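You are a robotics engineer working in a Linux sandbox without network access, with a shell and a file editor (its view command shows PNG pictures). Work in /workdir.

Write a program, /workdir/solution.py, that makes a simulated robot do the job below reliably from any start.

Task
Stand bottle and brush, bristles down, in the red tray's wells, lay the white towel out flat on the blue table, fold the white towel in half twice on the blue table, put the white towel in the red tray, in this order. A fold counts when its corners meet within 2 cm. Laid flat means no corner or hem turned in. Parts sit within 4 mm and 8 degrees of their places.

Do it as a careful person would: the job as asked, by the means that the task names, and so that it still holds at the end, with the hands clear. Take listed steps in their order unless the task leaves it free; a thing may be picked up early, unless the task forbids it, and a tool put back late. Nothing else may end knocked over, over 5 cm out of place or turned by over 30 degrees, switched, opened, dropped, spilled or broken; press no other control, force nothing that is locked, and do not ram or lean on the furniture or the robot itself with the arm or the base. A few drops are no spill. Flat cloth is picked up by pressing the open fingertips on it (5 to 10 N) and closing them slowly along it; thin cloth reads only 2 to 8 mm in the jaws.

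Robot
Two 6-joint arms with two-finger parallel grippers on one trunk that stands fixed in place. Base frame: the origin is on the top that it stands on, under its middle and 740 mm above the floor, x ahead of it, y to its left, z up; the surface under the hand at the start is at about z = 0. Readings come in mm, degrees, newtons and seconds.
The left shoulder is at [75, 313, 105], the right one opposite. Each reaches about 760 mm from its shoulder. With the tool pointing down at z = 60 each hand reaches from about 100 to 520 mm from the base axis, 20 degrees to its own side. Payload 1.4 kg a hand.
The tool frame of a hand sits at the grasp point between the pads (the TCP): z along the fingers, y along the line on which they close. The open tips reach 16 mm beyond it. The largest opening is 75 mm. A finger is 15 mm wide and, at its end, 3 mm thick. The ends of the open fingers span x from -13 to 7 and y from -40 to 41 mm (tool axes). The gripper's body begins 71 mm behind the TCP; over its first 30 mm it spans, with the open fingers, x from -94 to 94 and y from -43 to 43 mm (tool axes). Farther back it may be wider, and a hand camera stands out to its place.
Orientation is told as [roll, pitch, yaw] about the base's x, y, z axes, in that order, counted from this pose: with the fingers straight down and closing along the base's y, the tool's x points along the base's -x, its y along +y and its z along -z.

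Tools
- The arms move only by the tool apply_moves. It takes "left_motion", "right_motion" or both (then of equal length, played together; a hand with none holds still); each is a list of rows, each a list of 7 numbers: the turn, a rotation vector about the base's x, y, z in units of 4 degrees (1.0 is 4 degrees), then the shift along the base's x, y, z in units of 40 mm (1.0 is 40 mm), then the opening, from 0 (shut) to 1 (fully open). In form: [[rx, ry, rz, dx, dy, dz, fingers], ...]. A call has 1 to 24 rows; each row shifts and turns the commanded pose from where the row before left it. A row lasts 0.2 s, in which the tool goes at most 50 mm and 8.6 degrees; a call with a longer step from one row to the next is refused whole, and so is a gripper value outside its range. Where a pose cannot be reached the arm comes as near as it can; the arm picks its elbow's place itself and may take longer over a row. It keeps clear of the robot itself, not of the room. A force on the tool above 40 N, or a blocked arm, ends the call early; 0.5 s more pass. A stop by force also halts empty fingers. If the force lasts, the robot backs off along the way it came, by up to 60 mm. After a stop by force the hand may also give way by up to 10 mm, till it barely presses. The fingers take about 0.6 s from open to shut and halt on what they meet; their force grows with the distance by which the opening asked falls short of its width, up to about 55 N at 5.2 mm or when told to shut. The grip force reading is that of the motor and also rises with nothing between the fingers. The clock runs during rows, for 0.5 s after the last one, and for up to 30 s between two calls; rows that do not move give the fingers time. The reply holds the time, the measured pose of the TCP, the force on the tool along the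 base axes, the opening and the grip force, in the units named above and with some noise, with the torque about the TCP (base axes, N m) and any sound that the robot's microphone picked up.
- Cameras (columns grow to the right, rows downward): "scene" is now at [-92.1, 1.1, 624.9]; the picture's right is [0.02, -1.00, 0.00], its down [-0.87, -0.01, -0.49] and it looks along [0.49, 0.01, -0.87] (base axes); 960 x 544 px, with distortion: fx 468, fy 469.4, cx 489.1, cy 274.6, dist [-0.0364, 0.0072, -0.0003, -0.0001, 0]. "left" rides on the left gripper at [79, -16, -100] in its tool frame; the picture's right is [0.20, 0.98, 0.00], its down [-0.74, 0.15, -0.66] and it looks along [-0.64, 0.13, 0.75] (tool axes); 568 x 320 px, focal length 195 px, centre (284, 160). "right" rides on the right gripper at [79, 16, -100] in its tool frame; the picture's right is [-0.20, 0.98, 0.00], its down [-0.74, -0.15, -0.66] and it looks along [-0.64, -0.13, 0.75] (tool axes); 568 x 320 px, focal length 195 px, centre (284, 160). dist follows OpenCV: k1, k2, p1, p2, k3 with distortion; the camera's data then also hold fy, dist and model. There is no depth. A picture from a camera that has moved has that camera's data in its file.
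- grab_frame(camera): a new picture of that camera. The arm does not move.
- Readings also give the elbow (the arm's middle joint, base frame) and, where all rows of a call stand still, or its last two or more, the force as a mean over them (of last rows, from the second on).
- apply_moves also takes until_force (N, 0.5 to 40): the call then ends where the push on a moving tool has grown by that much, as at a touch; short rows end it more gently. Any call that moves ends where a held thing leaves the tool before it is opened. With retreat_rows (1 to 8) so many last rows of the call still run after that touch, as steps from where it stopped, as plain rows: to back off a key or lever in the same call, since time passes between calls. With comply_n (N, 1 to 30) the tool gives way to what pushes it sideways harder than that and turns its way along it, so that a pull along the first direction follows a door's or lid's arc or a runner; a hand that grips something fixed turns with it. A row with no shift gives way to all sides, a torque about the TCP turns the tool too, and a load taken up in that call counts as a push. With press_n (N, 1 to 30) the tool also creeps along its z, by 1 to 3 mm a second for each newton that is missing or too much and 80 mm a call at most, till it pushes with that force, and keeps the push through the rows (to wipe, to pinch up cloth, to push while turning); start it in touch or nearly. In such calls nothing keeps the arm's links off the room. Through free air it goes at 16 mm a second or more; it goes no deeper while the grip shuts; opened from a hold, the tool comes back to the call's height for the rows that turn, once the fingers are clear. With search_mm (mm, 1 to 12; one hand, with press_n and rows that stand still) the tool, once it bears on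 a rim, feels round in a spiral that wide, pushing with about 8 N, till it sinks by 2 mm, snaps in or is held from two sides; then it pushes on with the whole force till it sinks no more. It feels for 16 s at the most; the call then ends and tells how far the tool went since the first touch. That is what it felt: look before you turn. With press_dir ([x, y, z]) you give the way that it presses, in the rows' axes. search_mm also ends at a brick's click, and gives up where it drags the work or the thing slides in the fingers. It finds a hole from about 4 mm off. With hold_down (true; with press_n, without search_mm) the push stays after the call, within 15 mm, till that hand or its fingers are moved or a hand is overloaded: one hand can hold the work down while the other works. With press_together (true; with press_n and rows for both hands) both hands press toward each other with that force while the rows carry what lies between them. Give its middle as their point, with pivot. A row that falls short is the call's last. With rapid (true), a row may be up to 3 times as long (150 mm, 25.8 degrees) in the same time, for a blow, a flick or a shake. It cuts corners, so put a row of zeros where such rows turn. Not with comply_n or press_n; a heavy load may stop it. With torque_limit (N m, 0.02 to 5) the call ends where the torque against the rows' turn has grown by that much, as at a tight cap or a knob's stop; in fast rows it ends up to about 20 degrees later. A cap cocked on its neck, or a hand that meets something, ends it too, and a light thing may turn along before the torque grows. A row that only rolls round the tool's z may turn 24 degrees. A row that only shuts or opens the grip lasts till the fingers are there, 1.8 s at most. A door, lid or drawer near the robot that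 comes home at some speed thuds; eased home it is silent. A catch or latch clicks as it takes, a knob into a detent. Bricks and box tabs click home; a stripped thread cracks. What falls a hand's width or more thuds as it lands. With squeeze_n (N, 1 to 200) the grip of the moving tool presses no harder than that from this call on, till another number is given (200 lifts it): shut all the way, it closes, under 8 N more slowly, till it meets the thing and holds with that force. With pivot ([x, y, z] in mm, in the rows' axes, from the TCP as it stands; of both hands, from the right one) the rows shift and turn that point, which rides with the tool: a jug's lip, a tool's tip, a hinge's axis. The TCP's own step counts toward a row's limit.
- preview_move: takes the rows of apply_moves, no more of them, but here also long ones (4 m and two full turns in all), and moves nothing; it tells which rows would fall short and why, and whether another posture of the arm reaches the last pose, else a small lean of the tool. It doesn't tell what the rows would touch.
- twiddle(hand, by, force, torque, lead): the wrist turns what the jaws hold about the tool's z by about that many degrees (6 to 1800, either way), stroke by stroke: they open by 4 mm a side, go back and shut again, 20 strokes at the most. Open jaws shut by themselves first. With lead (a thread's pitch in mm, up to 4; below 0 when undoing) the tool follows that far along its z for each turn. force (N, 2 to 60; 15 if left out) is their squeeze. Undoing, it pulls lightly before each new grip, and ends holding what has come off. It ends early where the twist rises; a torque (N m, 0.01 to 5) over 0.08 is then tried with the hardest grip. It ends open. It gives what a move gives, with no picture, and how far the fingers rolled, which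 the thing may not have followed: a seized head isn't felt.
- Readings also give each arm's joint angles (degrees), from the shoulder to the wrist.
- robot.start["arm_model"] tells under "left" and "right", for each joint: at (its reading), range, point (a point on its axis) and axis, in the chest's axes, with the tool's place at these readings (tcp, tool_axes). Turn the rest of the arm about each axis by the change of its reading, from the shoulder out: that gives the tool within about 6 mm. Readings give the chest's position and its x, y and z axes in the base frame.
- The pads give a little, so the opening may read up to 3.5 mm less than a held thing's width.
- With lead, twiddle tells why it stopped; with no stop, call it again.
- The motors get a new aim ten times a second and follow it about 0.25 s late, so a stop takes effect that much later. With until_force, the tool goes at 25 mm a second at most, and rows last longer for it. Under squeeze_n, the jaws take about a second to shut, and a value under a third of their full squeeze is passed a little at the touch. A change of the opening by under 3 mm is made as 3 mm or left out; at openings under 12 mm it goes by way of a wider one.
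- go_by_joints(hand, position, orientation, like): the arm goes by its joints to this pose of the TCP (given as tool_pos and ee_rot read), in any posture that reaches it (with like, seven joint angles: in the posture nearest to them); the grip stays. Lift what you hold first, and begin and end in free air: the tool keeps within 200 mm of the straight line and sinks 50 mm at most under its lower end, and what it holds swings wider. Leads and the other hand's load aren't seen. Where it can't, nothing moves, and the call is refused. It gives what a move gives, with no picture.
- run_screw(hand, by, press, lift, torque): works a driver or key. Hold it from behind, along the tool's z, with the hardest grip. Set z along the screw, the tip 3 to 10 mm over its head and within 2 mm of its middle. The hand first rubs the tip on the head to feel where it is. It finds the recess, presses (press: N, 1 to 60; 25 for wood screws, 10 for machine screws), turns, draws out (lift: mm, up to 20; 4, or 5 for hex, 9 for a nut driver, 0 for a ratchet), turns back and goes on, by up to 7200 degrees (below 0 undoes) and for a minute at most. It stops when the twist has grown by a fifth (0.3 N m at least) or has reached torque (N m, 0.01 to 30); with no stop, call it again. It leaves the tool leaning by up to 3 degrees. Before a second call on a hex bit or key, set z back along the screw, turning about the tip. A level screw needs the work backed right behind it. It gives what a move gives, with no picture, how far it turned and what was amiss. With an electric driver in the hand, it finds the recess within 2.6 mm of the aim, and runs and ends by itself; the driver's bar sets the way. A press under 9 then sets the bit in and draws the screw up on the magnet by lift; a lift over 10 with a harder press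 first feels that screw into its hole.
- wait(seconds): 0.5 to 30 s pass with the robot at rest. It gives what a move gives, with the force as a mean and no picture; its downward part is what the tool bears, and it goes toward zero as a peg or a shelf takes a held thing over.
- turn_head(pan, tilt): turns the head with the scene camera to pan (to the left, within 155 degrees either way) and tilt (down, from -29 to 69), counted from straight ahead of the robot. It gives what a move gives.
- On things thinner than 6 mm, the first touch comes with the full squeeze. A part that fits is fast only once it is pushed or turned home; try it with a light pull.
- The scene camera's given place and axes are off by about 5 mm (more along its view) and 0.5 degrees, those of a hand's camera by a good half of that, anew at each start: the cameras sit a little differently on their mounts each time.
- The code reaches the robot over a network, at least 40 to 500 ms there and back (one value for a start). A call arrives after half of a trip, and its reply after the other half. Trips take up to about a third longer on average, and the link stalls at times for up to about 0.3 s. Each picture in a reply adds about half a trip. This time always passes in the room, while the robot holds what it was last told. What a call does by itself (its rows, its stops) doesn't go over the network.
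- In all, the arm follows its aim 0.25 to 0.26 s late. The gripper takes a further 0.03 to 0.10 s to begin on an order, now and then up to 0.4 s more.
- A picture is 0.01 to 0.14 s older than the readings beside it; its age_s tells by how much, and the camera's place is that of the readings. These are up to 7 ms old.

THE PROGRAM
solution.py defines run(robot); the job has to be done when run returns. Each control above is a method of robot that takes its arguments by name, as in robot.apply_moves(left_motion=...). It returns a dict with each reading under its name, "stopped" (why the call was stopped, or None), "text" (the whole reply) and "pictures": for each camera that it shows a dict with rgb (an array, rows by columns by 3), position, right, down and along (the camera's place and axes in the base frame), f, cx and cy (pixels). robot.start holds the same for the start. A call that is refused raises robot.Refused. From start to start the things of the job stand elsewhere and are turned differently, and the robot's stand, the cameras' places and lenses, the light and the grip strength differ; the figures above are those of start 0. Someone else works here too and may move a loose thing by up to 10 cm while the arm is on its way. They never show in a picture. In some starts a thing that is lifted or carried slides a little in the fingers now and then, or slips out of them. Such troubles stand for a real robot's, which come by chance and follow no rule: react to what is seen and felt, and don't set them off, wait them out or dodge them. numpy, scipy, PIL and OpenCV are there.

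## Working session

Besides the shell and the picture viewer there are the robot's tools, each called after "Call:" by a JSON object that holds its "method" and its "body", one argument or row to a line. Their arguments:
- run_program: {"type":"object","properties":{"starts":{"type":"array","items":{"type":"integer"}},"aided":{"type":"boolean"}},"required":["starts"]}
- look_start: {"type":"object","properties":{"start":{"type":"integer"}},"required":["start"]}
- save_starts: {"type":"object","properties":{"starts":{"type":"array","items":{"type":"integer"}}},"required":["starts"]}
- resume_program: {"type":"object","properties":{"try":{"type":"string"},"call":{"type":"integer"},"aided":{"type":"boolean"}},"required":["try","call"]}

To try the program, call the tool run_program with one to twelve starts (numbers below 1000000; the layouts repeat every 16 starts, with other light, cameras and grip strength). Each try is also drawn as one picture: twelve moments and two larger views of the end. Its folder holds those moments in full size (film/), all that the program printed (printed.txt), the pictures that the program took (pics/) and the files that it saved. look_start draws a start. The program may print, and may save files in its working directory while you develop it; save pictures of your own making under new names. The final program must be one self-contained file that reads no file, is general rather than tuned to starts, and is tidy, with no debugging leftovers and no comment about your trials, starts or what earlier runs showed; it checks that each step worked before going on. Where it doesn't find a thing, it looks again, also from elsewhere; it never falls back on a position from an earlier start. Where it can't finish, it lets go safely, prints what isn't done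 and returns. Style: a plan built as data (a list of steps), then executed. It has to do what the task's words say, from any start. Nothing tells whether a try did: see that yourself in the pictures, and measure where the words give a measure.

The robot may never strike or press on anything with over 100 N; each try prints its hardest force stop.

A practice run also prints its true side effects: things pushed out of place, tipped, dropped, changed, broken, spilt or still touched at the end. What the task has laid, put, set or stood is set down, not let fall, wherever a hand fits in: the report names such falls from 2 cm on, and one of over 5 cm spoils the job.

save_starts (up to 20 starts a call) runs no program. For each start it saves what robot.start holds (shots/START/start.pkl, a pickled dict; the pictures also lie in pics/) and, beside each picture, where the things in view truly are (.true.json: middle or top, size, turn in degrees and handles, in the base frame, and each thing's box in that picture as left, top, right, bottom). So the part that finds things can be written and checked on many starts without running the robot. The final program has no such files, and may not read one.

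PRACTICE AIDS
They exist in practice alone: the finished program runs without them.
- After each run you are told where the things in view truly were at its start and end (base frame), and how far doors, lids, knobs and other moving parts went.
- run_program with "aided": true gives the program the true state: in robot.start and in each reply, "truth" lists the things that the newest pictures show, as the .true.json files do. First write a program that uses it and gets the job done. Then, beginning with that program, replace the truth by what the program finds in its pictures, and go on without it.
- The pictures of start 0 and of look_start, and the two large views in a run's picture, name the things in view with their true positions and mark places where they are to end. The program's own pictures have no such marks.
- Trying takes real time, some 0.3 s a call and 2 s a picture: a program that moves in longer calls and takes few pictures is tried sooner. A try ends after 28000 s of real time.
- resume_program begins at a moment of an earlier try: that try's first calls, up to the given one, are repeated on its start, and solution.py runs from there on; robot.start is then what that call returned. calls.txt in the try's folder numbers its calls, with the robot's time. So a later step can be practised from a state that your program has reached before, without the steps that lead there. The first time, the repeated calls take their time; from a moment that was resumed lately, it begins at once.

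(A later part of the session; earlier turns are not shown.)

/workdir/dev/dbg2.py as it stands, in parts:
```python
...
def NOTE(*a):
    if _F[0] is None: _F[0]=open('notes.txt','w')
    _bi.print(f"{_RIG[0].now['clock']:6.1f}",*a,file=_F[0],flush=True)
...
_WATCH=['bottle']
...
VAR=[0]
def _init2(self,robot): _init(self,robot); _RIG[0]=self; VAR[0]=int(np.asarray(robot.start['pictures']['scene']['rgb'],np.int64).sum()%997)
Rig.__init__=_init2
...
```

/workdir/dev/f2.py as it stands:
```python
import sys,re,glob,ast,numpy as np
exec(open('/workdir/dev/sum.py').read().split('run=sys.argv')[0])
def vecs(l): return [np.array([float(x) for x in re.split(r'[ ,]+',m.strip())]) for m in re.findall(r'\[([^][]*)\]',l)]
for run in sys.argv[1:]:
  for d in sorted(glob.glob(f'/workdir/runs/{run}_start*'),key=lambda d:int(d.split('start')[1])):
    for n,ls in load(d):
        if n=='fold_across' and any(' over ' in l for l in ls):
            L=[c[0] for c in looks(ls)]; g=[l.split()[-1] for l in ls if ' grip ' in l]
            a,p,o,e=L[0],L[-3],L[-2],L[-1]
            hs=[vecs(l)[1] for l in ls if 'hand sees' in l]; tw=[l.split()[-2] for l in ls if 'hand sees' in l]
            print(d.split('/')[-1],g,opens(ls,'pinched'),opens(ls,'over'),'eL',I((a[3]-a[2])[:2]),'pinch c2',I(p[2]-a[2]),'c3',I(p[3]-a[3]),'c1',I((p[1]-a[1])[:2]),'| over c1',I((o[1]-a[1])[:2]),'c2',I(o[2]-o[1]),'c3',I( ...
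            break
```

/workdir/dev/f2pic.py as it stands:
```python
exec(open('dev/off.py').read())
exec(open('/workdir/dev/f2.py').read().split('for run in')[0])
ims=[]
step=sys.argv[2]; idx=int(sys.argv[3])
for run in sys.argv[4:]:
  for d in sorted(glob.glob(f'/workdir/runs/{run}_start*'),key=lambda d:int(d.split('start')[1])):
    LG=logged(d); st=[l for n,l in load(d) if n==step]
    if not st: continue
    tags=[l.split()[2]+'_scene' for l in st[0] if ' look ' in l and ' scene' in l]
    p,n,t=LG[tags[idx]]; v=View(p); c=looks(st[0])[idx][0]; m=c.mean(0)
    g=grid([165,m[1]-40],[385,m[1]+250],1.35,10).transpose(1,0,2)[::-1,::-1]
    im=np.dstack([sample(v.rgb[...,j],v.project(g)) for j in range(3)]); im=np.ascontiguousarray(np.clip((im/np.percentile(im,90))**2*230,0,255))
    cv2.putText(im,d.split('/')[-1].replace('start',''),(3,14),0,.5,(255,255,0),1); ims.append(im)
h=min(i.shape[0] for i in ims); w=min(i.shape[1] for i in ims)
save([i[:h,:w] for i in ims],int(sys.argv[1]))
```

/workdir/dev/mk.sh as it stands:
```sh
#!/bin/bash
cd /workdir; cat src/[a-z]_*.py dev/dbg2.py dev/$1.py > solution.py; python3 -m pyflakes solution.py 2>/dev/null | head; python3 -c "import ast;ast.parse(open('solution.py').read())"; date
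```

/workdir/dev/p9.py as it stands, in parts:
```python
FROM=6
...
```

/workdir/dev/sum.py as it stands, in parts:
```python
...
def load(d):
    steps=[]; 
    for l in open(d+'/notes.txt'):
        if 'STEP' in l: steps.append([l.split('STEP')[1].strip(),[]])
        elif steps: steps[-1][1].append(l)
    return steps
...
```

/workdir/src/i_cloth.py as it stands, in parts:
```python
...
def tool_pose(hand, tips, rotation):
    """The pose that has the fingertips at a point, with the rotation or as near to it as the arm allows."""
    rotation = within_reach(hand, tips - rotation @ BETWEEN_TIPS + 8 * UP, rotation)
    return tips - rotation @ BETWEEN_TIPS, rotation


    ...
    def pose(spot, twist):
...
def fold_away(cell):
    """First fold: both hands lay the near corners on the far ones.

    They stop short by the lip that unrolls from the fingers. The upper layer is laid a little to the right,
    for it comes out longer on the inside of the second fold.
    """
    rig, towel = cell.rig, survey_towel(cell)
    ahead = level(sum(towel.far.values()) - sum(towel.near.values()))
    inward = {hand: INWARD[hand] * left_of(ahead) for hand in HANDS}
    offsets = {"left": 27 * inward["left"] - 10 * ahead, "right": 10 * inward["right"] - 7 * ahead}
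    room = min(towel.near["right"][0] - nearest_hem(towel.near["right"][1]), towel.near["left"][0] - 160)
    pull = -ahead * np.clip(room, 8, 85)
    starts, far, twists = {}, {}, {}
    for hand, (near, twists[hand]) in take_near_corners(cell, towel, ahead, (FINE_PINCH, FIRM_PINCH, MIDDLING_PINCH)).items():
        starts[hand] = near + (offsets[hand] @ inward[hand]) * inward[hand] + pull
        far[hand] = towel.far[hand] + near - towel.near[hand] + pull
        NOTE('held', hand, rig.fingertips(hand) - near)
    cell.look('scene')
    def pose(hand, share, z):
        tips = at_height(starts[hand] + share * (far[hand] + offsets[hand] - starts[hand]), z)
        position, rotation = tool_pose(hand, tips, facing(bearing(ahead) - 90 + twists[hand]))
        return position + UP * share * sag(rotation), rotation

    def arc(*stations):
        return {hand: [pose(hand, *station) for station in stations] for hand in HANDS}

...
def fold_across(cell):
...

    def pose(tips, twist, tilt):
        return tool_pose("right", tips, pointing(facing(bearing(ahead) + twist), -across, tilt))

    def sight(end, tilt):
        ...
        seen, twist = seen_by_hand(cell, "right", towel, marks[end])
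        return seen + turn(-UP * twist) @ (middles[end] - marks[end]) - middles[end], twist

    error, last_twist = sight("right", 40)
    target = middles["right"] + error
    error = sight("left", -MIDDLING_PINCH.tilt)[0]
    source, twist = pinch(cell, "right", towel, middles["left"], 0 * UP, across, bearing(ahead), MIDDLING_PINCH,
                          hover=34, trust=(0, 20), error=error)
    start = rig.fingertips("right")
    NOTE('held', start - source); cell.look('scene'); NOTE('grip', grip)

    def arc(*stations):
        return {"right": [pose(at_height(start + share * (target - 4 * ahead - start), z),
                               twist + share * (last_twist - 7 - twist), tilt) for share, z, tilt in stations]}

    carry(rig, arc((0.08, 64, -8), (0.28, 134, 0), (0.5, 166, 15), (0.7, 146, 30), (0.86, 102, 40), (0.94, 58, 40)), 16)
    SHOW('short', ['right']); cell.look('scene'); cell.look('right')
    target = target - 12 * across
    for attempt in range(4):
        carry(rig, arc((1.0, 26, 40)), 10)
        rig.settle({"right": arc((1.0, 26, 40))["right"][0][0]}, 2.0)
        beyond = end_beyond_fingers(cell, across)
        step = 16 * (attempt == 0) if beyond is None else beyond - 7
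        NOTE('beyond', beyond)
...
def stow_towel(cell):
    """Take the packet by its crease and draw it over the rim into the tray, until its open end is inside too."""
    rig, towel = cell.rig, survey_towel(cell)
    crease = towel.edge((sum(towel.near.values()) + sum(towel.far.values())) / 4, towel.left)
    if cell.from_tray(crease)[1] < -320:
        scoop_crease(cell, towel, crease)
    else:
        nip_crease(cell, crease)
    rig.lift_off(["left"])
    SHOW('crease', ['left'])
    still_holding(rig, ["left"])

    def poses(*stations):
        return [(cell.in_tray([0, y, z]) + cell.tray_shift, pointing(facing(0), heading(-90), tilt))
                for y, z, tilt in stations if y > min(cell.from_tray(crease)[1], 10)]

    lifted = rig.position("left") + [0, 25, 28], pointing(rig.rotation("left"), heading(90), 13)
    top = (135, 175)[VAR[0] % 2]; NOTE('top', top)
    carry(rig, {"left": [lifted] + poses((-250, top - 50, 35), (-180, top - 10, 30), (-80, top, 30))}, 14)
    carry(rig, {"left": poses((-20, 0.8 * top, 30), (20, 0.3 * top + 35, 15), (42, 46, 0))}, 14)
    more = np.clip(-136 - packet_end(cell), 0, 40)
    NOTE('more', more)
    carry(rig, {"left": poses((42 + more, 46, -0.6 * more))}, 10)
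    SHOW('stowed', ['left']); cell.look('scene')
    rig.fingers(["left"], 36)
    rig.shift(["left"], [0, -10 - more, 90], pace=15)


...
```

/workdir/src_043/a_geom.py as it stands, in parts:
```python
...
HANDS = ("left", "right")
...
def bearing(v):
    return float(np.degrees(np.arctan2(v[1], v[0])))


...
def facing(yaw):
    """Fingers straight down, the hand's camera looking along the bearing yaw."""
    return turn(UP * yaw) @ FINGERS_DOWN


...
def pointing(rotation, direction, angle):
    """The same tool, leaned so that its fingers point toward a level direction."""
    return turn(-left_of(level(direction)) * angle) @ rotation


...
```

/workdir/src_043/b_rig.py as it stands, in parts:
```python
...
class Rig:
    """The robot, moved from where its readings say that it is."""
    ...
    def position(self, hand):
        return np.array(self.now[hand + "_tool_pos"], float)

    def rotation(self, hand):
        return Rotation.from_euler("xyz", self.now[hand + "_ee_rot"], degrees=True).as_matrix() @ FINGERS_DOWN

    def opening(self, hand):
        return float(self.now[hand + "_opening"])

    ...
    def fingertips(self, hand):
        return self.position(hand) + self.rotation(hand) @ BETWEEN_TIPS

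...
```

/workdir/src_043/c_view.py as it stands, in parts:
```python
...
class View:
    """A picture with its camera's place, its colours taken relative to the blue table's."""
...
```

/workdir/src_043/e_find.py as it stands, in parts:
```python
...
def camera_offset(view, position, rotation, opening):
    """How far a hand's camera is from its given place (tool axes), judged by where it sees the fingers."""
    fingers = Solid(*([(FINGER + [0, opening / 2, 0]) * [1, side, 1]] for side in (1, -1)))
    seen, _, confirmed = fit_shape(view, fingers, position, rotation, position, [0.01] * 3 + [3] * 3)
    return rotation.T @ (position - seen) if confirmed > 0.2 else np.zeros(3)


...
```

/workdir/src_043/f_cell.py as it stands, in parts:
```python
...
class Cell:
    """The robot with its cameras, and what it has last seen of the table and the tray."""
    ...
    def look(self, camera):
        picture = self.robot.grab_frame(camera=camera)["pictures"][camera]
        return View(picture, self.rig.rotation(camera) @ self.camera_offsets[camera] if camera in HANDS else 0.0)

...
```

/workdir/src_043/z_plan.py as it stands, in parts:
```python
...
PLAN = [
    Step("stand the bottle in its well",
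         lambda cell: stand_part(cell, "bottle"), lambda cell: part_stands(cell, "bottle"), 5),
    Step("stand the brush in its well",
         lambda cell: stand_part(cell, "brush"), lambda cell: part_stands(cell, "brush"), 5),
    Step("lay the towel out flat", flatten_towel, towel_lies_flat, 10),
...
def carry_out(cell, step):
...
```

```bash
cd /workdir; python3 dev/sum.py 044 f1; python3 dev/sum.py 044 f2; python3 dev/f2pic.py 6 fold_across -1 044
```

```text
 80 F1 o2.5/2.2 over L-12,-7,19 R-10,-5,15 => L(3,-9,13) R(-2,-3,16) bot L0,-1 R1,0 lean 11,-9| 
 81 F1 o2.8/2.5 over L-14,-11,28 R-9,-5,15 => L(1,-12,13) R(-1,-2,17) bot L1,0 R1,0 lean 9,-9| 
 82 F1 o2.4/2.4 over L-16,-2,25 R-5,-4,15 => L(1,-3,12) R(10,0,13) bot L0,0 R0,-3 lean 12,-11| 
 84 F1 o2.3/2.3 over L-13,-10,19 R-7,-7,17 => L(3,-13,13) R(3,-7,16) bot L0,0 R2,0 lean 14,-13| 
 85 F1 o2.4/2.4 over L-17,-5,26 R4,-5,13 => L(4,-13,15) R(11,-3,8) bot L0,0 R3,0 lean 21,-19| 
 86 
 87 F1 o2.4/2.4 over L-15,0,21 R-1,-7,7 => L(6,-8,14) R(0,-7,8) bot L1,0 R1,1 lean 25,-21| 
 88 F1 o1.4/2.3 over L-14,-9,23 R-9,-4,18 => L(3,-16,13) R(-3,-4,13) bot L0,0 R-1,0 lean 27,-19| 
 90 F1 o2.3/2.3 over L-9,-11,17 R-10,-2,19 => L(5,-14,16) R(0,-1,13) bot L0,-1 R-2,0 lean 14,-11| 
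 91 F1 o2.5/2.5 over L-11,-6,21 R-5,-8,14 => L(11,-12,14) R(7,-7,12) bot L7,-3 R2,1 lean 26,-20| 
 94 
 95 F1 o2.0/2.6 over L-11,-13,24 R-8,-5,14 => L(3,-17,11) R(-1,-3,17) bot L-1,0 R1,0 lean 8,-4| 
 80 D L(1,-7) R(-3,-2) c2 340,-19 c1 330,-437| g80 b10.0 b8.5 F2 o6.7 c0(0,-4) c2(-14,-1) c3(-9,-23) S25| t175 ST o6.4 c0(-4,-7) c2(-11,-3) c3(-6,-24) S25 c1 341,79,7| 
 81 D L(0,-12) R(-2,-2) c2 344,-16 c1 331,-435| g80 b14.0 b11.0 b11.0 b11.0 F2 o7.0 c0(0,-3) c2(-9,-4) c3(-10,-12) S16| t135 ST o9.0 c0(0,-3) c2(4,-1) c3(1,-7) S7 c1 334,79,7| check failed: lay the towel out flat
 82 D L(1,-3) R(10,0) c2 336,-21 c1 325,-439| g80 b9.0 F2 o4.4 c0(13,0) c2(3,5) c3(7,-5) S13| t175 ST o8.4 c0(8,-6) c2(3,14) c3(0,0) S21 c1 336,68,7| stand the bottle in its well: the bottle was stopped on its way; check failed: stand the bottle in its well
 84 D L(3,-12) R(3,-7) c2 335,-14 c1 317,-433| g80 b12.0 b11.5 b11.5 b10.5 F2 o5.9 c0(5,-7) c2(2,3) c3(6,-1) S10| t175 ST o8.2 c0(3,-9) c2(7,11) c3(10,12) S22 c1 326,75,7| check failed: lay the towel out flat; check failed: lay the towel out flat; check failed: lay the towel out flat
 85 D L(4,-13) R(12,-2) c2 337,-76 c1 319,-495| g80 b12.0 b10.0 b10.0 b9.5 F2 o4.2 c0(12,-1) c2(4,3) c3(6,-7) S12| t135 ST o8.4 c0(12,-2) c2(10,6) c3(9,-4) S12 c1 310,13,7| 
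 86 stand the bottle in its well: the bottle was stopped on its way; check failed: stand the bottle in its well; stand the bottle in its well: the bottle is not to be seen; check failed: stand the bottle in its well; stand the bottle in its well: the bottle is not to be seen; check failed: stand the bot
 87 D L(5,-7) R(-1,-7) c2 330,-118 c1 321,-538| g80 b16.0 b12.5 b13.0 b12.5 F2 o6.0 c0(0,-7) c2(-9,7) c3(-1,-2) S17| t175 ST o8.4 c0(-2,-11) c2(-2,1) c3(3,-5) S12 c1 318,-33,7| 
 88 D L(2,-14) R(-3,-4) c2 341,-116 c1 326,-538| g80 b18.0 b15.5 b15.5 b16.5 F2 o4.0 c0(-2,-5) c2(-3,14) c3(1,6) S19| t175 ST o8.7 c0(-4,-13) c2(-4,6) c3(0,4) S19 c1 331,-26,7| 
 90 D L(5,-14) R(-2,-2) c2 350,-14 c1 349,-434| g80 b11.0 b7.5 F2 o4.2 c0(0,-2) c2(-12,-17) c3(-8,-20) S22| t135 ST o8.4 c0(-3,-2) c2(-5,-12) c3(-3,-17) S17 c1 333,69,7| check failed: lay the towel out flat; check failed: lay the towel out flat; check failed: lay the towel out flat; check failed: lay the towel out flat
 91 D L(12,-11) R(7,-6) c2 323,-68 c1 325,-489| g80 b17.5 b13.5 b13.0 b13.0 F2 o4.1 c0(9,-6) c2(-9,6) c3(5,-6) S22| t175 ST o8.4 c0(6,-9) c2(5,10) c3(9,-2) S19 c1 316,20,7| 
 94 check failed: lay the towel out flat; fold the towel in half: a hand was stopped while it carried the towel; check failed: fold the towel in half; fold the towel in half: an arm was stopped on its way; check failed: fold the towel in half; fold the towel in half: an arm was stopped on its way; check
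 95 D L(1,-17) R(-1,-3) c2 333,84 c1 326,-337| g80 b12.5 b11.5 b10.0 b10.0 F2 o3.4 c0(-2,-4) c2(-31,-5) c3(-24,0) S31| t175 ST o6.6 c0(-3,-12) c2(-23,-6) c3(-21,-1) S24 c1 348,176,7| 
```

View /tmp/a.png

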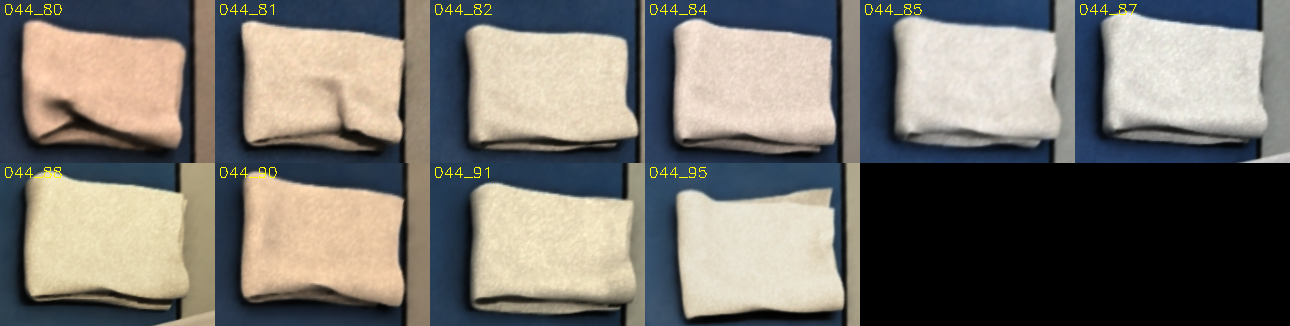

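```bash
cd /workdir && for s in 88 84 95; do awk '/STEP fold_across/,/STEP stow/' runs/044_start$s/notes.txt | grep -E "look|beyond|tips" | sed -n '6,$p' | cut -c1-110 | awk '!/scene/ || 1' | grep -v "^.*scene.*$" ; echo; done; awk '/STEP fold_away/,0' runs/044_start94/notes.txt | cut -c1-250 | head -40
```

```text
 320.5 look 050 right  [[324, -535, 16], [328, -530, 3], [322, -494, 67], [327, -506, 62]] top 69.0 open 0.27
 323.8 look 051 right  [[325, -535, 14], [328, -530, 3], [318, -512, 37], [325, -523, 23]] top 38.0 open 0.27
 323.8 beyond 18.0
 326.5 look 052 right  [[323, -545, 13], [325, -540, 3], [318, -525, 29], [323, -534, 21]] top 37.0 open 0.27
 326.5 beyond 15.5
 330.5 look 053 right  [[324, -555, 13], [326, -550, 3], [319, -535, 30], [324, -543, 22]] top 37.0 open 0.27
 330.5 beyond 15.5
 334.7 look 054 right  [[325, -565, 14], [327, -560, 3], [319, -544, 32], [324, -553, 23]] top 36.0 open 0.27
 334.7 beyond 16.5
 334.7 tips [ 257.7 -535.6   25. ] [ 260.5 -543.2    0. ]
 334.7 look 055 right  [[325, -565, 14], [327, -560, 3], [319, -544, 32], [324, -553, 23]] top 36.0 open 0.27

 525.5 look 065 right  [[323, -432, 19], [320, -425, 3], [322, -403, 66], [325, -416, 53]] top 71.0 open 0.27
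 527.9 look 066 right  [[324, -433, 11], [319, -426, 3], [318, -421, 29], [323, -427, 18]] top 41.0 open 0.27
 527.9 beyond 12.0
 529.2 look 067 right  [[323, -436, 11], [318, -428, 3], [317, -423, 29], [322, -429, 17]] top 41.0 open 0.27
 529.2 beyond 11.5
 530.5 look 068 right  [[322, -442, 10], [318, -434, 3], [316, -430, 28], [322, -436, 16]] top 40.0 open 0.27
 530.5 beyond 11.5
 531.8 look 069 right  [[322, -444, 10], [317, -437, 3], [316, -432, 28], [321, -438, 16]] top 40.0 open 0.27
 531.8 beyond 10.5
 531.8 tips [ 255.6 -423.7   26.1] [ 260.3 -428.4    0. ]
 531.8 look 070 right  [[322, -444, 10], [317, -437, 3], [316, -432, 28], [321, -438, 16]] top 40.0 open 0.27

 346.7 look 049 right  [[327, -332, 19], [329, -329, 3], [298, -323, 34], [298, -326, 16]] top 99.0 open 0.26
 349.0 look 050 right  [[334, -331, 19], [336, -327, 3], [303, -327, 26], [310, -325, 15]] top 67.0 open 0.28
 349.0 beyond 12.5
 351.3 look 051 right  [[338, -332, 19], [340, -328, 3], [307, -329, 26], [314, -327, 15]] top 64.0 open 0.27
 351.3 beyond 11.5
 352.6 look 052 right  [[339, -333, 19], [340, -329, 3], [307, -332, 28], [315, -329, 15]] top 64.0 open 0.28
 352.6 beyond 10.0
 354.0 look 053 right  [[339, -335, 19], [341, -331, 3], [307, -335, 29], [315, -331, 15]] top 64.0 open 0.27
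 354.0 beyond 10.0
 354.0 tips [ 255.4 -335.9   26.1] [ 260.  -338.7    0. ]
 354.0 look 054 right  [[339, -335, 19], [341, -331, 3], [307, -335, 29], [315, -331, 15]] top 64.0 open 0.27

 191.3 STEP fold_away
 191.3 look 027 scene  [[227, -380, 3], [525, -387, 3], [532, 33, 3], [237, 41, 3]] top 8.0 open 1.0
 201.2 look 028 scene  [[227, -380, 3], [525, -387, 3], [532, 33, 3], [237, 41, 3]] top 8.0 open 1.0
 201.2 still there 0.0
 201.2 look 029 left  [[227, -380, 3], [525, -387, 3], [532, 33, 3], [237, 41, 3]] top 8.0 open 1.0
 201.2 hand sees left [229.2  43.    0. ] [-9.1 -9.   0. ] 6 0.98
 207.5 pressed L [217.9, 21.4, 18.6] [17.1, -1.7, -85.8] F[-1.4, -0.4, 6.2] o31.8 g0.0 
 212.2 pinched L [231.1, 24.5, 22.5] [17.4, -0.7, -85.6] F[-0.1, -0.9, -1.1] o2.0 g35.6 
 217.3 look 030 right  [[227, -379, 3], [525, -387, 3], [532, 33, 3], [248, 42, 6]] top 12.0 open 1.0
 217.3 hand sees right [ 218.2 -376.     0. ] [ 8.6 12.3  0. ] 2 0.9
 224.2 pressed R [227.1, -346.2, 17.3] [17.5, -0.6, -89.1] F[-3.5, 0.0, 8.9] o31.5 g0.2 
 228.9 pinched R [239.1, -343.7, 23.2] [17.0, 0.3, -89.0] F[1.6, -0.1, -1.4] o2.2 g58.9 
 228.9 held left [ 16.6 -13.7   8.1]
 228.9 held right [17.4 17.6  7.9]
 228.9 look 031 scene  [[241, -372, 3], [525, -387, 3], [532, 33, 3], [248, 42, 7]] top 20.0 open 1.0
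 231.2 CUT L [192.7, 12.3, 35.4] [1.2, -0.6, -85.7] F[-0.4, -0.2, -0.1] o0.0 g45.6 R [201.9, -350.9, 32.8] [1.3, -0.5, -89.3] F[-0.1, 0.6, 0.3] o2.0 g59.0 stopped in row 6 (left hand): the held thing left the tool; 
 231.2 trouble L [192.7, 12.3, 35.4] [1.2, -0.6, -85.7] F[-0.4, -0.2, -0.1] o0.0 g45.6 R [201.9, -350.9, 32.8] [1.3, -0.5, -89.3] F[-0.1, 0.6, 0.3] o2.0 g59.0 stopped in row 6 (left hand): the held thing left the tool; 
 245.7 look 032 scene  [[188, -379, 3], [483, -400, 3], [515, 20, 3], [218, 36, 3]] top 8.0 open 1.0
 245.7 size [414.1 415.8] [296.8 291.8]
 245.7 STEP fold_away
 245.7 look 033 scene  [[188, -379, 3], [483, -400, 3], [515, 20, 3], [218, 36, 3]] top 8.0 open 1.0
 255.3 look 034 scene  [[188, -379, 3], [483, -400, 3], [515, 20, 3], [218, 36, 3]] top 8.0 open 1.0
 255.3 still there 0.0
 255.3 look 035 left  [[188, -379, 3], [483, -400, 3], [515, 20, 3], [218, 36, 3]] top 8.0 open 1.0
 255.3 hand sees left [210.1  39.    0. ] [ -9.6 -10.4   0. ] 8 0.97
 260.9 pressed L [197.4, 15.0, 18.6] [16.8, -2.6, -86.1] F[-0.5, -1.6, 6.3] o32.0 g0.1 
 266.1 pinched L [210.1, 17.8, 22.7] [17.1, -1.1, -86.2] F[-1.0, 0.3, -1.7] o1.5 g59.1 
 270.6 CUT R [177.9, -358.2, 61.7] [17.1, -0.3, -93.4] F[-0.1, -1.1, 1.9] o32.0 g0.1  row 20 (row 20: the arm would meet the robot's body; short by 8.0 mm and 0.0 degrees)
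 270.6 trouble L [210.4, 17.6, 23.1] [17.1, -1.1, -86.2] F[-1.0, 0.1, -0.2] o1.5 g59.2 R [177.9, -358.2, 61.7] [17.1, -0.3, -93.4] F[-0.1, -1.1, 1.9] o32.0 g0.1  row 20 (row 20: the arm would meet the robot's body; short by 8.0 mm and 0.0 degrees)
 285.2 look 036 scene  [[188, -379, 3], [483, -400, 3], [514, 19, 3], [220, 38, 4]] top 8.0 open 1.0
 285.2 size [416.  415.8] [292.6 291.7]
 285.2 STEP fold_away
 285.2 look 037 scene  [[188, -379, 3], [483, -400, 3], [514, 19, 3], [220, 38, 4]] top 8.0 open 1.0
 294.0 look 038 scene  [[188, -379, 3], [483, -400, 3], [514, 19, 3], [220, 38, 4]] top 8.0 open 1.0
 294.0 still there 0.0
 294.0 look 039 left  [[188, -379, 3], [483, -400, 3], [514, 19, 3], [220, 38, 4]] top 8.0 open 1.0
 294.0 hand sees left [212.5  41.    0. ] [-9.1 -8.1  0. ] 2 0.97
 299.5 pressed L [200.8, 19.3, 18.5] [16.8, -0.2, -92.4] F[-0.2, -0.6, 4.6] o31.5 g0.0 
 304.4 pinched L [216.2, 21.9, 22.7] [17.8, 0.8, -92.1] F[-1.7, 0.8, -0.9] o2.5 g46.0 
 308.9 CUT R [177.3, -357.2, 64.1] [16.9, -0.3, -93.4] F[-1.8, -1.9, 1.6] o32.0 g0.0  row 20 (row 20: the arm would meet the robot's body; short by 14.0 mm and 0.0 degrees)
```

```bash
cd /workdir && cat dev/p9.py; cat > dev/callat.py <<'EOF'
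import sys,re
run,step=sys.argv[1:3]
for s in sys.argv[3:]:
    d=f'/workdir/runs/{run}_start{s}'
    t=[float(l.split()[0]) for l in open(d+'/notes.txt') if 'STEP '+step in l][0]
    L=open(d+'/calls.txt').read().split('\n')
    print(s,t,[l[:60] for l in L if re.match(r'\s*\d+',l) and abs(float(re.findall(r'[\d.]+',l)[1])-t)<1.6])
EOF
head -3 runs/044_start88/calls.txt; python3 dev/callat.py 044 fold_across 88 95 80 91; python3 dev/sum.py 044 flat | cut -c1-420; grep -E "CUT|trouble|look" runs/044_start86/notes.txt | head -12 | cut -c1-200
```

```text
FROM=6
def run(robot):
    cell=Cell.__new__(Cell); cell.robot,cell.rig=robot,Rig(robot); cell.table=cell.tray=cell.head=cell.towel_was=None
    cell.tray_shift=np.array([16.9,-14.1,0]); cell.camera_offsets={h:np.zeros(3) for h in HANDS}
    for step in PLAN[FROM:]:
        print(step.name,carry_out(cell,step))
    NOTE('STEP end'); cell.look('scene')
1 4.7 s apply_moves
2 6.0 s turn_head
3 6.0 s grab_frame
88 282.3 ['197 282.3 s apply_moves', '198 282.4 s grab_frame', '199 282.9 s grab_frame']
95 304.8 ['187 304.8 s apply_moves', '188 305.1 s grab_frame', '189 305.7 s grab_frame']
80 283.7 ['175 283.7 s apply_moves', '176 283.9 s grab_frame', '177 284.6 s grab_frame']
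91 307.6 ['207 307.6 s apply_moves', '208 307.7 s grab_frame', '209 308.3 s grab_frame']
 80 lay 3.1/2.8 open1.0 T top9 nr255,-432 nl241,-10| 
 81 lay 7.0/2.2 open1.0 T top11 nr236,-400 nl282,18| smo  open1.0 T top7 nr205,-433 nl206,-12| 
 82 lay 2.4/2.4 open1.0 T top7 nr230,-450 nl223,-28| 
 84 lay 7.0/2.3 open0.83 F top31 nr226,-396 nl342,-40| lay 5.1/3.1 open0.97 F top25 nr544,-437 nl495,-94| smo  open0.98 F top24 nr515,-443 nl433,-104| lay 2.7/2.3 open1.0 T top7 nr242,-440 nl251,-19| 
 85 lay 3.8/1.4 open1.0 T top10 nr223,-473 nl258,-52| 
 86 
 87 lay 2.9/2.4 open1.0 T top6 nr235,-524 nl256,-103| 
 88 lay 4.3/2.4 open1.0 T top8 nr222,-501 nl260,-82| 
 90 lay 5.7/3.4 open0.87 F top33 nr257,-400 nl290,20| lay 2.3/2.7 open0.97 F top20 nr550,-435 nl526,-22| smo  open0.98 F top20 nr450,-465 nl504,-47| lay 3.0/4.2 open1.0 T top10 nr309,-460 nl256,-41| smo  open1.0 T top8 nr229,-432 nl234,-10| 
 91 lay 4.3/2.5 open1.0 T top9 nr224,-478 nl253,-58| 
 94 lay 3.8/2.5 open1.0 T top9 nr260,-368 nl290,53| smo  open1.0 T top8 nr227,-380 nl237,41| 
 95 lay 3.9/2.3 open0.99 T top15 nr268,-325 nl276,96| 
   4.9 look 000 scene  [431.0, 157.0, 62.0] yaw 112.0 tilt 0
  13.2 look 001 left  [431.0, 157.0, 62.0] yaw 112.0 tilt 0
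  19.8 look 002 left  [431.0, 157.0, 62.0] yaw 112.0 tilt 0
  24.9 look 003 left  [432.0, 159.0, 62.0] yaw 112.0 tilt 0
  30.1 CUT L [222.3, 334.0, 111.6] [3.7, -19.7, -44.5] F[0.2, -0.7, 0.8] o0.0 g0.1 stopped in row 14 (left hand): the held thing left the tool;
  30.1 trouble L [222.3, 334.0, 111.6] [3.7, -19.7, -44.5] F[0.2, -0.7, 0.8] o0.0 g0.1 R [28.9, -755.2, 191.7] [-0.2, -25.1, -93.8] F[0.3, 1.4, -0.6] o74.9 g0.0 stopped in row 14 (left hand): the held
  41.8 look 004 scene  [276.0, 217.0, 23.0] yaw -179.0 tilt 90
  41.8 look 005 scene  [276.0, 217.0, 23.0] yaw -179.0 tilt 90
  41.8 look 006 scene  [276.0, 217.0, 23.0] yaw -179.0 tilt 90
  41.8 look 007 scene  [276.0, 217.0, 23.0] yaw -179.0 tilt 90
  41.8 look 008 scene  [276.0, 217.0, 23.0] yaw -179.0 tilt 90
  41.8 trouble L [48.5, 648.6, 190.1] [-0.1, -12.9, 91.6] F[0.2, -3.8, -2.6] o50.2 g0.0 R [28.9, -755.0, 251.6] [-0.4, -35.4, -93.6] F[0.0, -3.8, 1.5] o50.2 g0.1 
```

```bash
cd /workdir && python3 - <<'EOF'
p='src/i_cloth.py'; s=open(p).read()
s=s.replace('{"left": 27 * inward["left"] - 10 * ahead, "right": 10 * inward["right"] - 7 * ahead}','{"left": 27 * inward["left"] - 12 * ahead, "right": 11 * inward["right"] - 9 * ahead}')
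s=s.replace('''    def pose(tips, twist, tilt):
        return tool_pose("right", tips, pointing(facing(bearing(ahead) + twist), -across, tilt))
''','''    def pose(tips, twist, tilt, lean=0.0):
        return tool_pose("right", tips, pointing(pointing(facing(bearing(ahead) + twist), ahead, lean), -across, tilt))
''')
s=s.replace('''    start = rig.fingertips("right")
''','''    start, lean = rig.fingertips("right"), max(np.degrees(np.arcsin(rig.rotation("right")[:, 2] @ ahead)) - 3, 0)
''')
s=s.replace("(last_twist - 7 - twist), tilt) for","(last_twist - 7 - twist), tilt, lean) for")
s=s.replace("arc((0.08, 64, -8), (0.28, 134, 0), (0.5, 166, 15), (0.7, 146, 30), (0.86, 102, 40), (0.94, 58, 40))","arc((0.08, 66, -8), (0.28, 148, 0), (0.5, 186, 15), (0.7, 170, 30), (0.86, 122, 40), (0.94, 72, 40))")
s=s.replace("top = (135, 175)[VAR[0] % 2]","top = (135, 120)[VAR[0] % 2]")
open(p,'w').write(s)
open('dev/p9.py','w').write('''FROM=5
def run(robot):
    cell=Cell.__new__(Cell); cell.robot,cell.rig=robot,Rig(robot); cell.table=cell.tray=cell.head=cell.towel_was=None
    rig=cell.rig; _WATCH[0]='towel'
    cell.tray_shift=np.array([5.,-3,0]); cell.camera_offsets={h:camera_offset(View(robot.grab_frame(camera=h)['pictures'][h]),rig.position(h),rig.rotation(h),rig.opening(h)) for h in HANDS}
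    for step in PLAN[FROM:TO]:
        print(step.name,carry_out(cell,step))
    NOTE('STEP end'); cell.look('scene')
TO=6
''')
s=open('dev/dbg2.py').read()
s=s.replace("np.asarray(robot.start['pictures']['scene']['rgb'],np.int64).sum()%997","np.asarray(robot.start['pictures']['scene']['rgb'],np.int64).sum()%997 if 'scene' in robot.start.get('pictures',{}) else 0")
open('dev/dbg2.py','w').write(s)
EOF
bash dev/mk.sh p9; cat > dev/f2r.sh <<'EOF'
for d in "$@"; do echo $d; awk '/STEP fold_across/,/STEP (stow|end)/' runs/${d}_*/notes.txt | grep -E "look.*scene|beyond|CUT|pinched" | sed -n '3,$p' | cut -c8-120; done
EOF
```

```text
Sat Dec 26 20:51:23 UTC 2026
```

Call:
{"method": "resume_program", "body": {
  "try": "044_start88",
  "call": 197,
  "aided": true
}}

```text
start 88: the program ran to its end; ended at 341 s after 44 calls; force stops 0; side effects: none; picture: runs/045_start88/film.png
truly, at the start (base frame, mm): green spotter bottle middle [464.0, 70.0, 62.0], turned -161.0 degrees; tamping brush middle [482.0, 248.0, 53.0], turned 1.0 degrees; white towel middle [281.0, -312.0, 9.0], its own corners [[329.0, -391.0, 9.0], [418.0, -111.0, 18.0], [119.0, -232.0, 3.0], [197.0, -511.0, 3.0]], 66% lying open; blue table top [265.0, -90.0, 0.0], turned -90.0 degrees; red tray top [265.0, 68.0, 4.0], turned 90.0 degrees; red tray middle [265.0, 100.0, 18.0], turned 90.0 degrees; red carpet disc middle [291.0, -670.0, 24.0], turned 90.0 degrees; blue carpet disc middle [237.0, -670.0, 24.0], turned 90.0 degrees; disc stand middle [210.0, -670.0, 9.0], turned 90.0 degrees; green carpet disc middle [183.0, -670.0, 24.0], turned 90.0 degrees
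truly, at the end (base frame, mm): green spotter bottle middle [219.0, 231.0, 66.0], turned -119.0 degrees; tamping brush middle [311.0, 231.0, 57.0], turned 89.0 degrees; white towel middle [263.0, -437.0, 13.0], its own corners [[324.0, -541.0, 8.0], [326.0, -536.0, 3.0], [320.0, -537.0, 22.0], [325.0, -548.0, 14.0]], 28% lying open; blue table top [265.0, -90.0, 0.0], turned -90.0 degrees; red tray top [265.0, 68.0, 4.0], turned 90.0 degrees; collecting vial middle [144.0, -765.0, 28.0], turned 90.0 degrees; clear press plate middle [75.0, 730.0, 20.0], turned 90.0 degrees; white extractor lid middle [65.0, -845.0, 21.0], turned 90.0 degrees; collecting vial middle [196.0, -765.0, 28.0], turned 90.0 degrees; clear press plate middle [165.0, 730.0, 20.0], turned 90.0 degrees; plate board middle [165.0, 730.0, 9.0], turned 90.0 degrees; disc stand middle [210.0, -670.0, 9.0], turned 90.0 degrees; collecting vial middle [248.0, -765.0, 28.0], turned 90.0 degrees; blue carpet disc middle [237.0, -670.0, 24.0], turned 90.0 degrees; leaflet middle [-109.0, -970.0, 133.0], turned 90.0 degrees; clear press plate middle [255.0, 730.0, 20.0], turned 90.0 degrees
fold the towel in half again True
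```

Call:
{"method": "resume_program", "body": {
  "try": "044_start95",
  "call": 187,
  "aided": true
}}

```text
start 95: the program ran to its end; ended at 373 s after 48 calls; force stops 0; side effects: none; picture: runs/046_start95/film.png
truly, at the start (base frame, mm): green spotter bottle middle [537.0, 229.0, 62.0], turned -44.0 degrees; tamping brush middle [499.0, 307.0, 53.0], turned 177.0 degrees; white towel middle [246.0, -147.0, 9.0], its own corners [[295.0, -226.0, 9.0], [380.0, 56.0, 18.0], [83.0, -69.0, 3.0], [165.0, -348.0, 3.0]], 67% lying open; blue table top [265.0, 110.0, 0.0], turned -90.0 degrees; red tray top [265.0, 268.0, 4.0], turned 90.0 degrees; red tray middle [265.0, 300.0, 18.0], turned 90.0 degrees; red carpet disc middle [291.0, -470.0, 24.0], turned 90.0 degrees; disc stand middle [210.0, -470.0, 9.0], turned 90.0 degrees; green carpet disc middle [183.0, -470.0, 24.0], turned 90.0 degrees; collecting vial middle [300.0, -565.0, 28.0], turned 90.0 degrees; collecting vial middle [248.0, -565.0, 28.0], turned 90.0 degrees; yellow carpet disc middle [129.0, -470.0, 24.0], turned 90.0 degrees; collecting vial middle [196.0, -565.0, 28.0], turned 90.0 degrees; collecting vial middle [144.0, -565.0, 28.0], turned 90.0 degrees
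truly, at the end (base frame, mm): green spotter bottle middle [221.0, 432.0, 66.0], turned -51.0 degrees; tamping brush middle [310.0, 431.0, 57.0], turned -90.0 degrees; white towel middle [256.0, -235.0, 13.0], its own corners [[330.0, -337.0, 15.0], [330.0, -333.0, 3.0], [312.0, -337.0, 22.0], [317.0, -339.0, 15.0]], 26% lying open; blue table top [265.0, 110.0, 0.0], turned -90.0 degrees; red tray top [265.0, 268.0, 4.0], turned 90.0 degrees; leaflet middle [-109.0, -770.0, 133.0], turned 90.0 degrees; white extractor lid middle [65.0, -645.0, 21.0], turned 90.0 degrees; residue extractor middle [222.0, -760.0, 46.0], turned 90.0 degrees; collecting vial middle [196.0, -565.0, 28.0], turned 90.0 degrees; collecting vial middle [248.0, -565.0, 28.0], turned 90.0 degrees; clear press plate middle [75.0, 930.0, 20.0], turned 90.0 degrees; green carpet disc middle [183.0, -470.0, 24.0], turned 90.0 degrees; collecting vial middle [300.0, -565.0, 28.0], turned 90.0 degrees; clear press plate middle [165.0, 930.0, 20.0], turned 90.0 degrees; plate board middle [165.0, 930.0, 9.0], turned 90.0 degrees; disc stand middle [210.0, -470.0, 9.0], turned 90.0 degrees
fold the towel in half again True
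```

```bash
cd /workdir; bash dev/f2r.sh 045 046
```

```text
045
pinched R [272.3, -126.2, 30.1] [-9.2, -0.1, -9.2] F[0.3, 1.2, -1.2] o4.1 g54.8 
look 005 scene  [[325, -533, 16], [328, -529, 3], [325, -115, 3], [337, -124, 20]] top 30.0 open 0.51
look 006 scene  [[325, -533, 16], [328, -529, 3], [313, -480, 95], [322, -511, 88]] top 95.0 open 0.26
beyond 16.0
beyond 12.5
beyond 10.0
beyond 8.5
look 013 scene  [[323, -540, 14], [326, -536, 3], [302, -519, 53], [316, -544, 32]] top 53.0 open 0.26
look 014 scene  [[324, -541, 8], [326, -536, 3], [320, -537, 22], [325, -548, 14]] top 45.0 open 0.28
046
pinched R [252.7, 77.1, 34.3] [-8.2, -19.8, -1.9] F[-2.6, -2.8, -1.3] o4.0 g36.5 
look 005 scene  [[326, -334, 19], [328, -330, 3], [326, 86, 7], [333, 72, 18]] top 24.0 open 0.52
look 006 scene  [[326, -334, 19], [328, -330, 3], [317, -318, 57], [315, -330, 41]] top 91.0 open 0.26
beyond 12.0
beyond 10.0
beyond 9.5
beyond 8.5
look 013 scene  [[330, -337, 15], [330, -333, 3], [310, -336, 25], [317, -339, 15]] top 45.0 open 0.26
look 014 scene  [[330, -337, 15], [330, -333, 3], [312, -337, 22], [317, -339, 15]] top 34.0 open 0.26
```

```bash
cd /workdir && cat > dev/traymv.py <<'EOF'
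exec(open('dev/off.py').read())
d=f'/workdir/runs/{sys.argv[1]}_start{sys.argv[2]}'; last=None
for tag,c,p,n,t in pickle.load(open(d+'/log.pkl','rb')):
    x=[q for q in t or [] if q['name']=='red tray' and 'centre' in q]
    if x:
        k=(x[-1]['centre'],x[-1].get('yaw'))
        if k!=last: print(tag,c,n['clock'],k); last=k
EOF
python3 dev/traymv.py 044 90; grep -E "STEP|laid|slid|CUT|pressed|pinched" runs/044_start90/notes.txt | cut -c1-150 | sed -n '3,24p'
```

```text
001 left 11.3 ([265.0, 200.0, 18.0], 90.0)
010 left 61.1 ([266.0, 200.0, 18.0], 90.0)
012 left 76.5 ([268.0, 200.0, 18.0], 89.0)
013 left 80.2 ([269.0, 199.0, 18.0], 89.0)
014 left 83.9 ([272.0, 197.0, 18.0], 88.0)
 148.6 STEP flatten_towel
 164.6 pressed R [375.0, -19.1, 24.8] [-10.2, -3.4, 25.7] F[5.2, 3.4, 6.6] o49.8 g0.0 
 169.7 pinched R [377.7, -37.9, 28.6] [-9.9, -2.9, 26.3] F[-3.3, -2.5, -1.3] o5.7 g7.4 
 191.5 pressed L [260.9, -87.2, 22.9] [-10.4, -0.2, -20.1] F[1.8, -0.9, 6.4] o50.2 g0.2 
 196.6 pinched L [254.8, -109.0, 28.5] [-11.3, -0.6, -20.0] F[-3.3, 3.8, 0.3] o5.7 g41.3 
 210.2 laid L [463.1, -28.3, 48.7] [13.3, -10.8, -92.1] F[-2.7, 1.5, -0.6] o5.7 g39.9 R [519.9, -388.5, 43.9] [2.6, 1.0, -90.4] F[-7.3, 2.3, -1.4] o3.
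 221.4 STEP flatten_towel
 236.8 pressed L [301.9, 14.2, 22.0] [8.9, -0.1, -94.4] F[0.3, -2.7, 5.8] o41.4 g0.1 
 241.7 pinched L [319.9, 14.7, 27.6] [9.3, 0.3, -94.3] F[-3.1, 2.7, -0.6] o2.7 g53.9 
 254.4 pressed R [252.5, -387.6, 16.7] [8.5, -0.7, -92.4] F[-1.3, -0.5, 7.7] o41.4 g0.2 
 259.4 pinched R [271.3, -384.2, 23.9] [8.8, 0.8, -92.3] F[1.2, -2.0, -1.6] o3.0 g54.0 
 272.7 laid L [502.4, -20.1, 50.5] [19.0, -13.1, -91.8] F[-5.5, 4.0, -0.4] o2.3 g53.3 R [517.7, -417.5, 42.4] [3.0, 0.0, -89.7] F[-7.6, 3.2, -1.4] o2.
 284.3 STEP flatten_towel
 300.6 slide L [262.2, -52.8, 23.3] [0.4, -0.8, -119.3] F[-0.2, -1.8, 6.0] o16.3 g0.0 R [318.3, -399.6, 18.7] [-0.3, -1.4, -44.9] F[-0.5, -0.4, 4.4] o
 303.0 slid L [242.4, -42.8, 23.1] [4.0, -1.7, -119.9] F[3.1, -2.7, 5.9] o16.0 g0.0 R [234.9, -398.4, 18.9] [1.6, -3.6, -45.4] F[3.5, -0.3, 8.9] o15.6
 315.9 STEP flatten_towel
 331.3 pressed L [218.4, -22.3, 23.3] [9.1, -0.4, -95.9] F[-0.3, -2.8, 6.5] o42.2 g0.0 
 336.7 pinched L [236.3, -22.8, 30.0] [9.2, 0.0, -96.1] F[-0.8, 1.9, 0.2] o3.0 g53.7 
 348.0 pressed R [191.7, -421.1, 16.5] [8.4, -0.2, -97.6] F[-1.3, -0.1, 6.5] o41.8 g0.1 
 353.5 pinched R [210.3, -418.6, 26.5] [8.4, 1.3, -97.5] F[-1.0, -0.4, -1.4] o4.6 g53.3 
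 367.0 laid L [508.9, -17.2, 52.4] [20.0, -13.4, -92.2] F[-3.3, 1.2, -1.8] o3.0 g53.9 R [518.9, -414.0, 43.9] [3.1, 0.4, -89.4] F[-9.3, 3.1, -2.4] o4.
 378.7 STEP flatten_towel
```

```bash
cd /workdir && awk '/STEP flatten/{exit} {print}' runs/044_start90/notes.txt | grep -vE "look .*scene" | sed -n '8,60p' | cut -c1-140; for d in runs/04[34]_start*; do echo -n "$(grep -c ' seat ' $d/notes.txt) "; done
```

```text
  26.7 seat bottle 0 False 48.6 [ -5.   -4.9 -15. ] [0.5 3.3 0. ] 0.0
  30.4 look 006 left  [216.0, 330.0, 93.0] yaw 45.0 tilt 1
  30.4 seat bottle 1 False 31.9 [2.4 1.4 1.7] [1.  2.1 0. ] 0.0
  38.5 sunk [ 0.  -4.1 -4.2]
  38.5 look 007 left  [222.0, 333.0, 91.0] yaw 45.0 tilt 2
  38.5 seat bottle 2 True 30.6 [-4.6 -0.8  4. ] [0.7 3.1 0. ] 0.0
  46.5 sunk [0.  0.1]
  46.5 look 008 left  [221.0, 330.0, 66.0] yaw 45.0 tilt 0
  46.5 seat bottle 3 True 36.6 [ 5.2 -2.5 -3. ] [-2.4 -2.8  0. ] 0.0
  53.7 sunk [0.  1.3]
  53.7 look 009 left  [223.0, 329.0, 67.0] yaw 47.0 tilt 2
  53.7 seat bottle 4 True 27.9 [ 1.3 -0.9  4. ] [-2.7 -1.6  0. ] 0.0
  61.1 sunk [0.  0.1]
  61.1 look 010 left  [225.0, 327.0, 67.0] yaw 46.0 tilt 6
  61.1 seat bottle 5 True 28.4 [ 1.7 -0.3  4. ] [-3.4 -3.8  0. ] 0.0
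  71.5 sunk [ 0.  -2.4 -2.4]
  71.5 look 011 left  [225.0, 327.0, 68.0] yaw 45.0 tilt 7
  71.5 seat bottle 6 True 30.3 [ 1.9 -1.4  4. ] [-7.1 -5.7  0. ] 0.0
  76.5 look 012 left  [224.0, 332.0, 73.0] yaw 46.0 tilt 2
  76.5 seat bottle 7 False 34.7 [ 4.4 -2.9 -1.1] [-2.4 -2.3  0. ] 0.0
  80.2 look 013 left  [228.0, 331.0, 71.0] yaw 46.0 tilt 1
  80.2 seat bottle 8 False 33.4 [ 3.8 -2.6  0.2] [-3.8 -3.8  0. ] 0.0
  83.9 look 014 left  [231.0, 329.0, 70.0] yaw 46.0 tilt 0
  83.9 seat bottle 9 False 22.1 [-4.9  1.6 11.5] [-1.1  1.6  0. ] 0.0
  87.7 look 015 left  [229.0, 329.0, 85.0] yaw 46.0 tilt 2
  87.7 seat bottle 10 False 25.2 [-2.5  2.5  8.4] [2.1 4.2 0. ] 0.0
  90.5 look 016 left  [228.0, 331.0, 94.0] yaw 45.0 tilt 3
  90.5 seat bottle 11 False 34.4 [ 0.9  0.5 -0.8] [2.4 3.9 0. ] 0.0
  99.2 sunk [  0.  -21.7 -26.9 -26.9]
  99.2 tray shift [0.5 0.9 0. ]
 108.5 in well bottle [1.1 0.2 0.3] 0.59
 108.5 STEP <lambda>
 114.1 look 019 left  [416.0, 381.0, 53.0] yaw 150.0 tilt 0
 117.0 look 020 left  [416.0, 381.0, 53.0] yaw 150.0 tilt 0
 121.2 look 021 left  [416.0, 381.0, 53.0] yaw 150.0 tilt 0
 125.6 look 022 left  [416.0, 381.0, 53.0] yaw 150.0 tilt 0
 125.6 quarter [2.14, 1.72]
 129.4 look 023 left  [321.0, 337.0, 101.0] yaw 89.0 tilt 2
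 129.4 seat brush 0 False 45.6 [ -0.9 -11.9 -17.8] [-1.3  0.1  0. ] 2.1
 133.3 look 024 left  [322.0, 324.0, 85.0] yaw 88.0 tilt 2
 133.3 seat brush 1 False 30.1 [-1.8  1.8 -2.3] [-0.4  1.1  0. ] 1.4
 139.0 sunk [  0.  -23.4 -24.7]
 139.0 tray shift [ 1.9 -7.3  0. ]
 148.6 in well brush [-0.7 -1.1 -0.6] 0.59
3 7 4 4 4 4 4 3 4 3 5 3 3 4 6 4 3 0 7 7 14 5 4 4 
```

```bash
cd /workdir && python3 - <<'EOF'
import pickle,glob
for d in ['044_start90','044_start87','044_start88','043_start65','044_start82']:
    print(d,[(n['left_opening'],round(n['left_tool_pos'][2])) for tag,c,p,n,t in pickle.load(open(f'runs/{d}/log.pkl','rb'))[:20] if c=='left' and n['left_opening']<45])
EOF
grep -E "CUT|look" runs/044_start82/notes.txt | sed -n '4,8p' | cut -c1-170
```

```text
044_start90 [(36.9, 64), (36.9, 111), (36.9, 95), (36.9, 93), (32.3, 100), (27.7, 104), (23.2, 110), (21.3, 112), (21.3, 116), (21.3, 114), (21.3, 114), (21.3, 128), (21.3, 137)]
044_start87 [(36.7, 63), (36.7, 107), (36.7, 93), (18.7, 84), (18.7, 126), (18.7, 114), (18.7, 107), (18.7, 107), (18.7, 107)]
044_start88 [(36.6, 65), (36.6, 106), (36.6, 98), (19.4, 86), (19.4, 130), (19.4, 116), (19.4, 108), (19.4, 112), (19.4, 108)]
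043_start65 [(36.7, 65), (36.7, 110), (36.7, 96), (19.1, 89), (19.1, 132), (19.1, 114), (19.1, 116), (19.1, 110), (19.1, 110)]
044_start82 [(36.8, 60), (36.8, 61), (36.8, 106), (36.8, 92)]
  21.4 look 003 left  [456.0, 115.0, 62.0] yaw 118.0 tilt 0
  26.4 look 004 left  [456.0, 115.0, 62.0] yaw 118.0 tilt 0
  31.1 look 005 left  [456.0, 115.0, 62.0] yaw 118.0 tilt 0
  33.6 CUT L [452.4, 124.3, 108.3] [-1.7, -19.8, -26.2] F[-3.5, 2.5, -0.9] o20.8 g28.4 stopped in row 4 (left hand): the held thing left the tool; 
  35.5 CUT L [465.1, 116.8, 107.3] [-1.9, -24.1, -26.2] F[-1.1, 0.6, -0.6] o20.4 g27.6 stopped in row 3 (left hand): the force on the tool changed 
```

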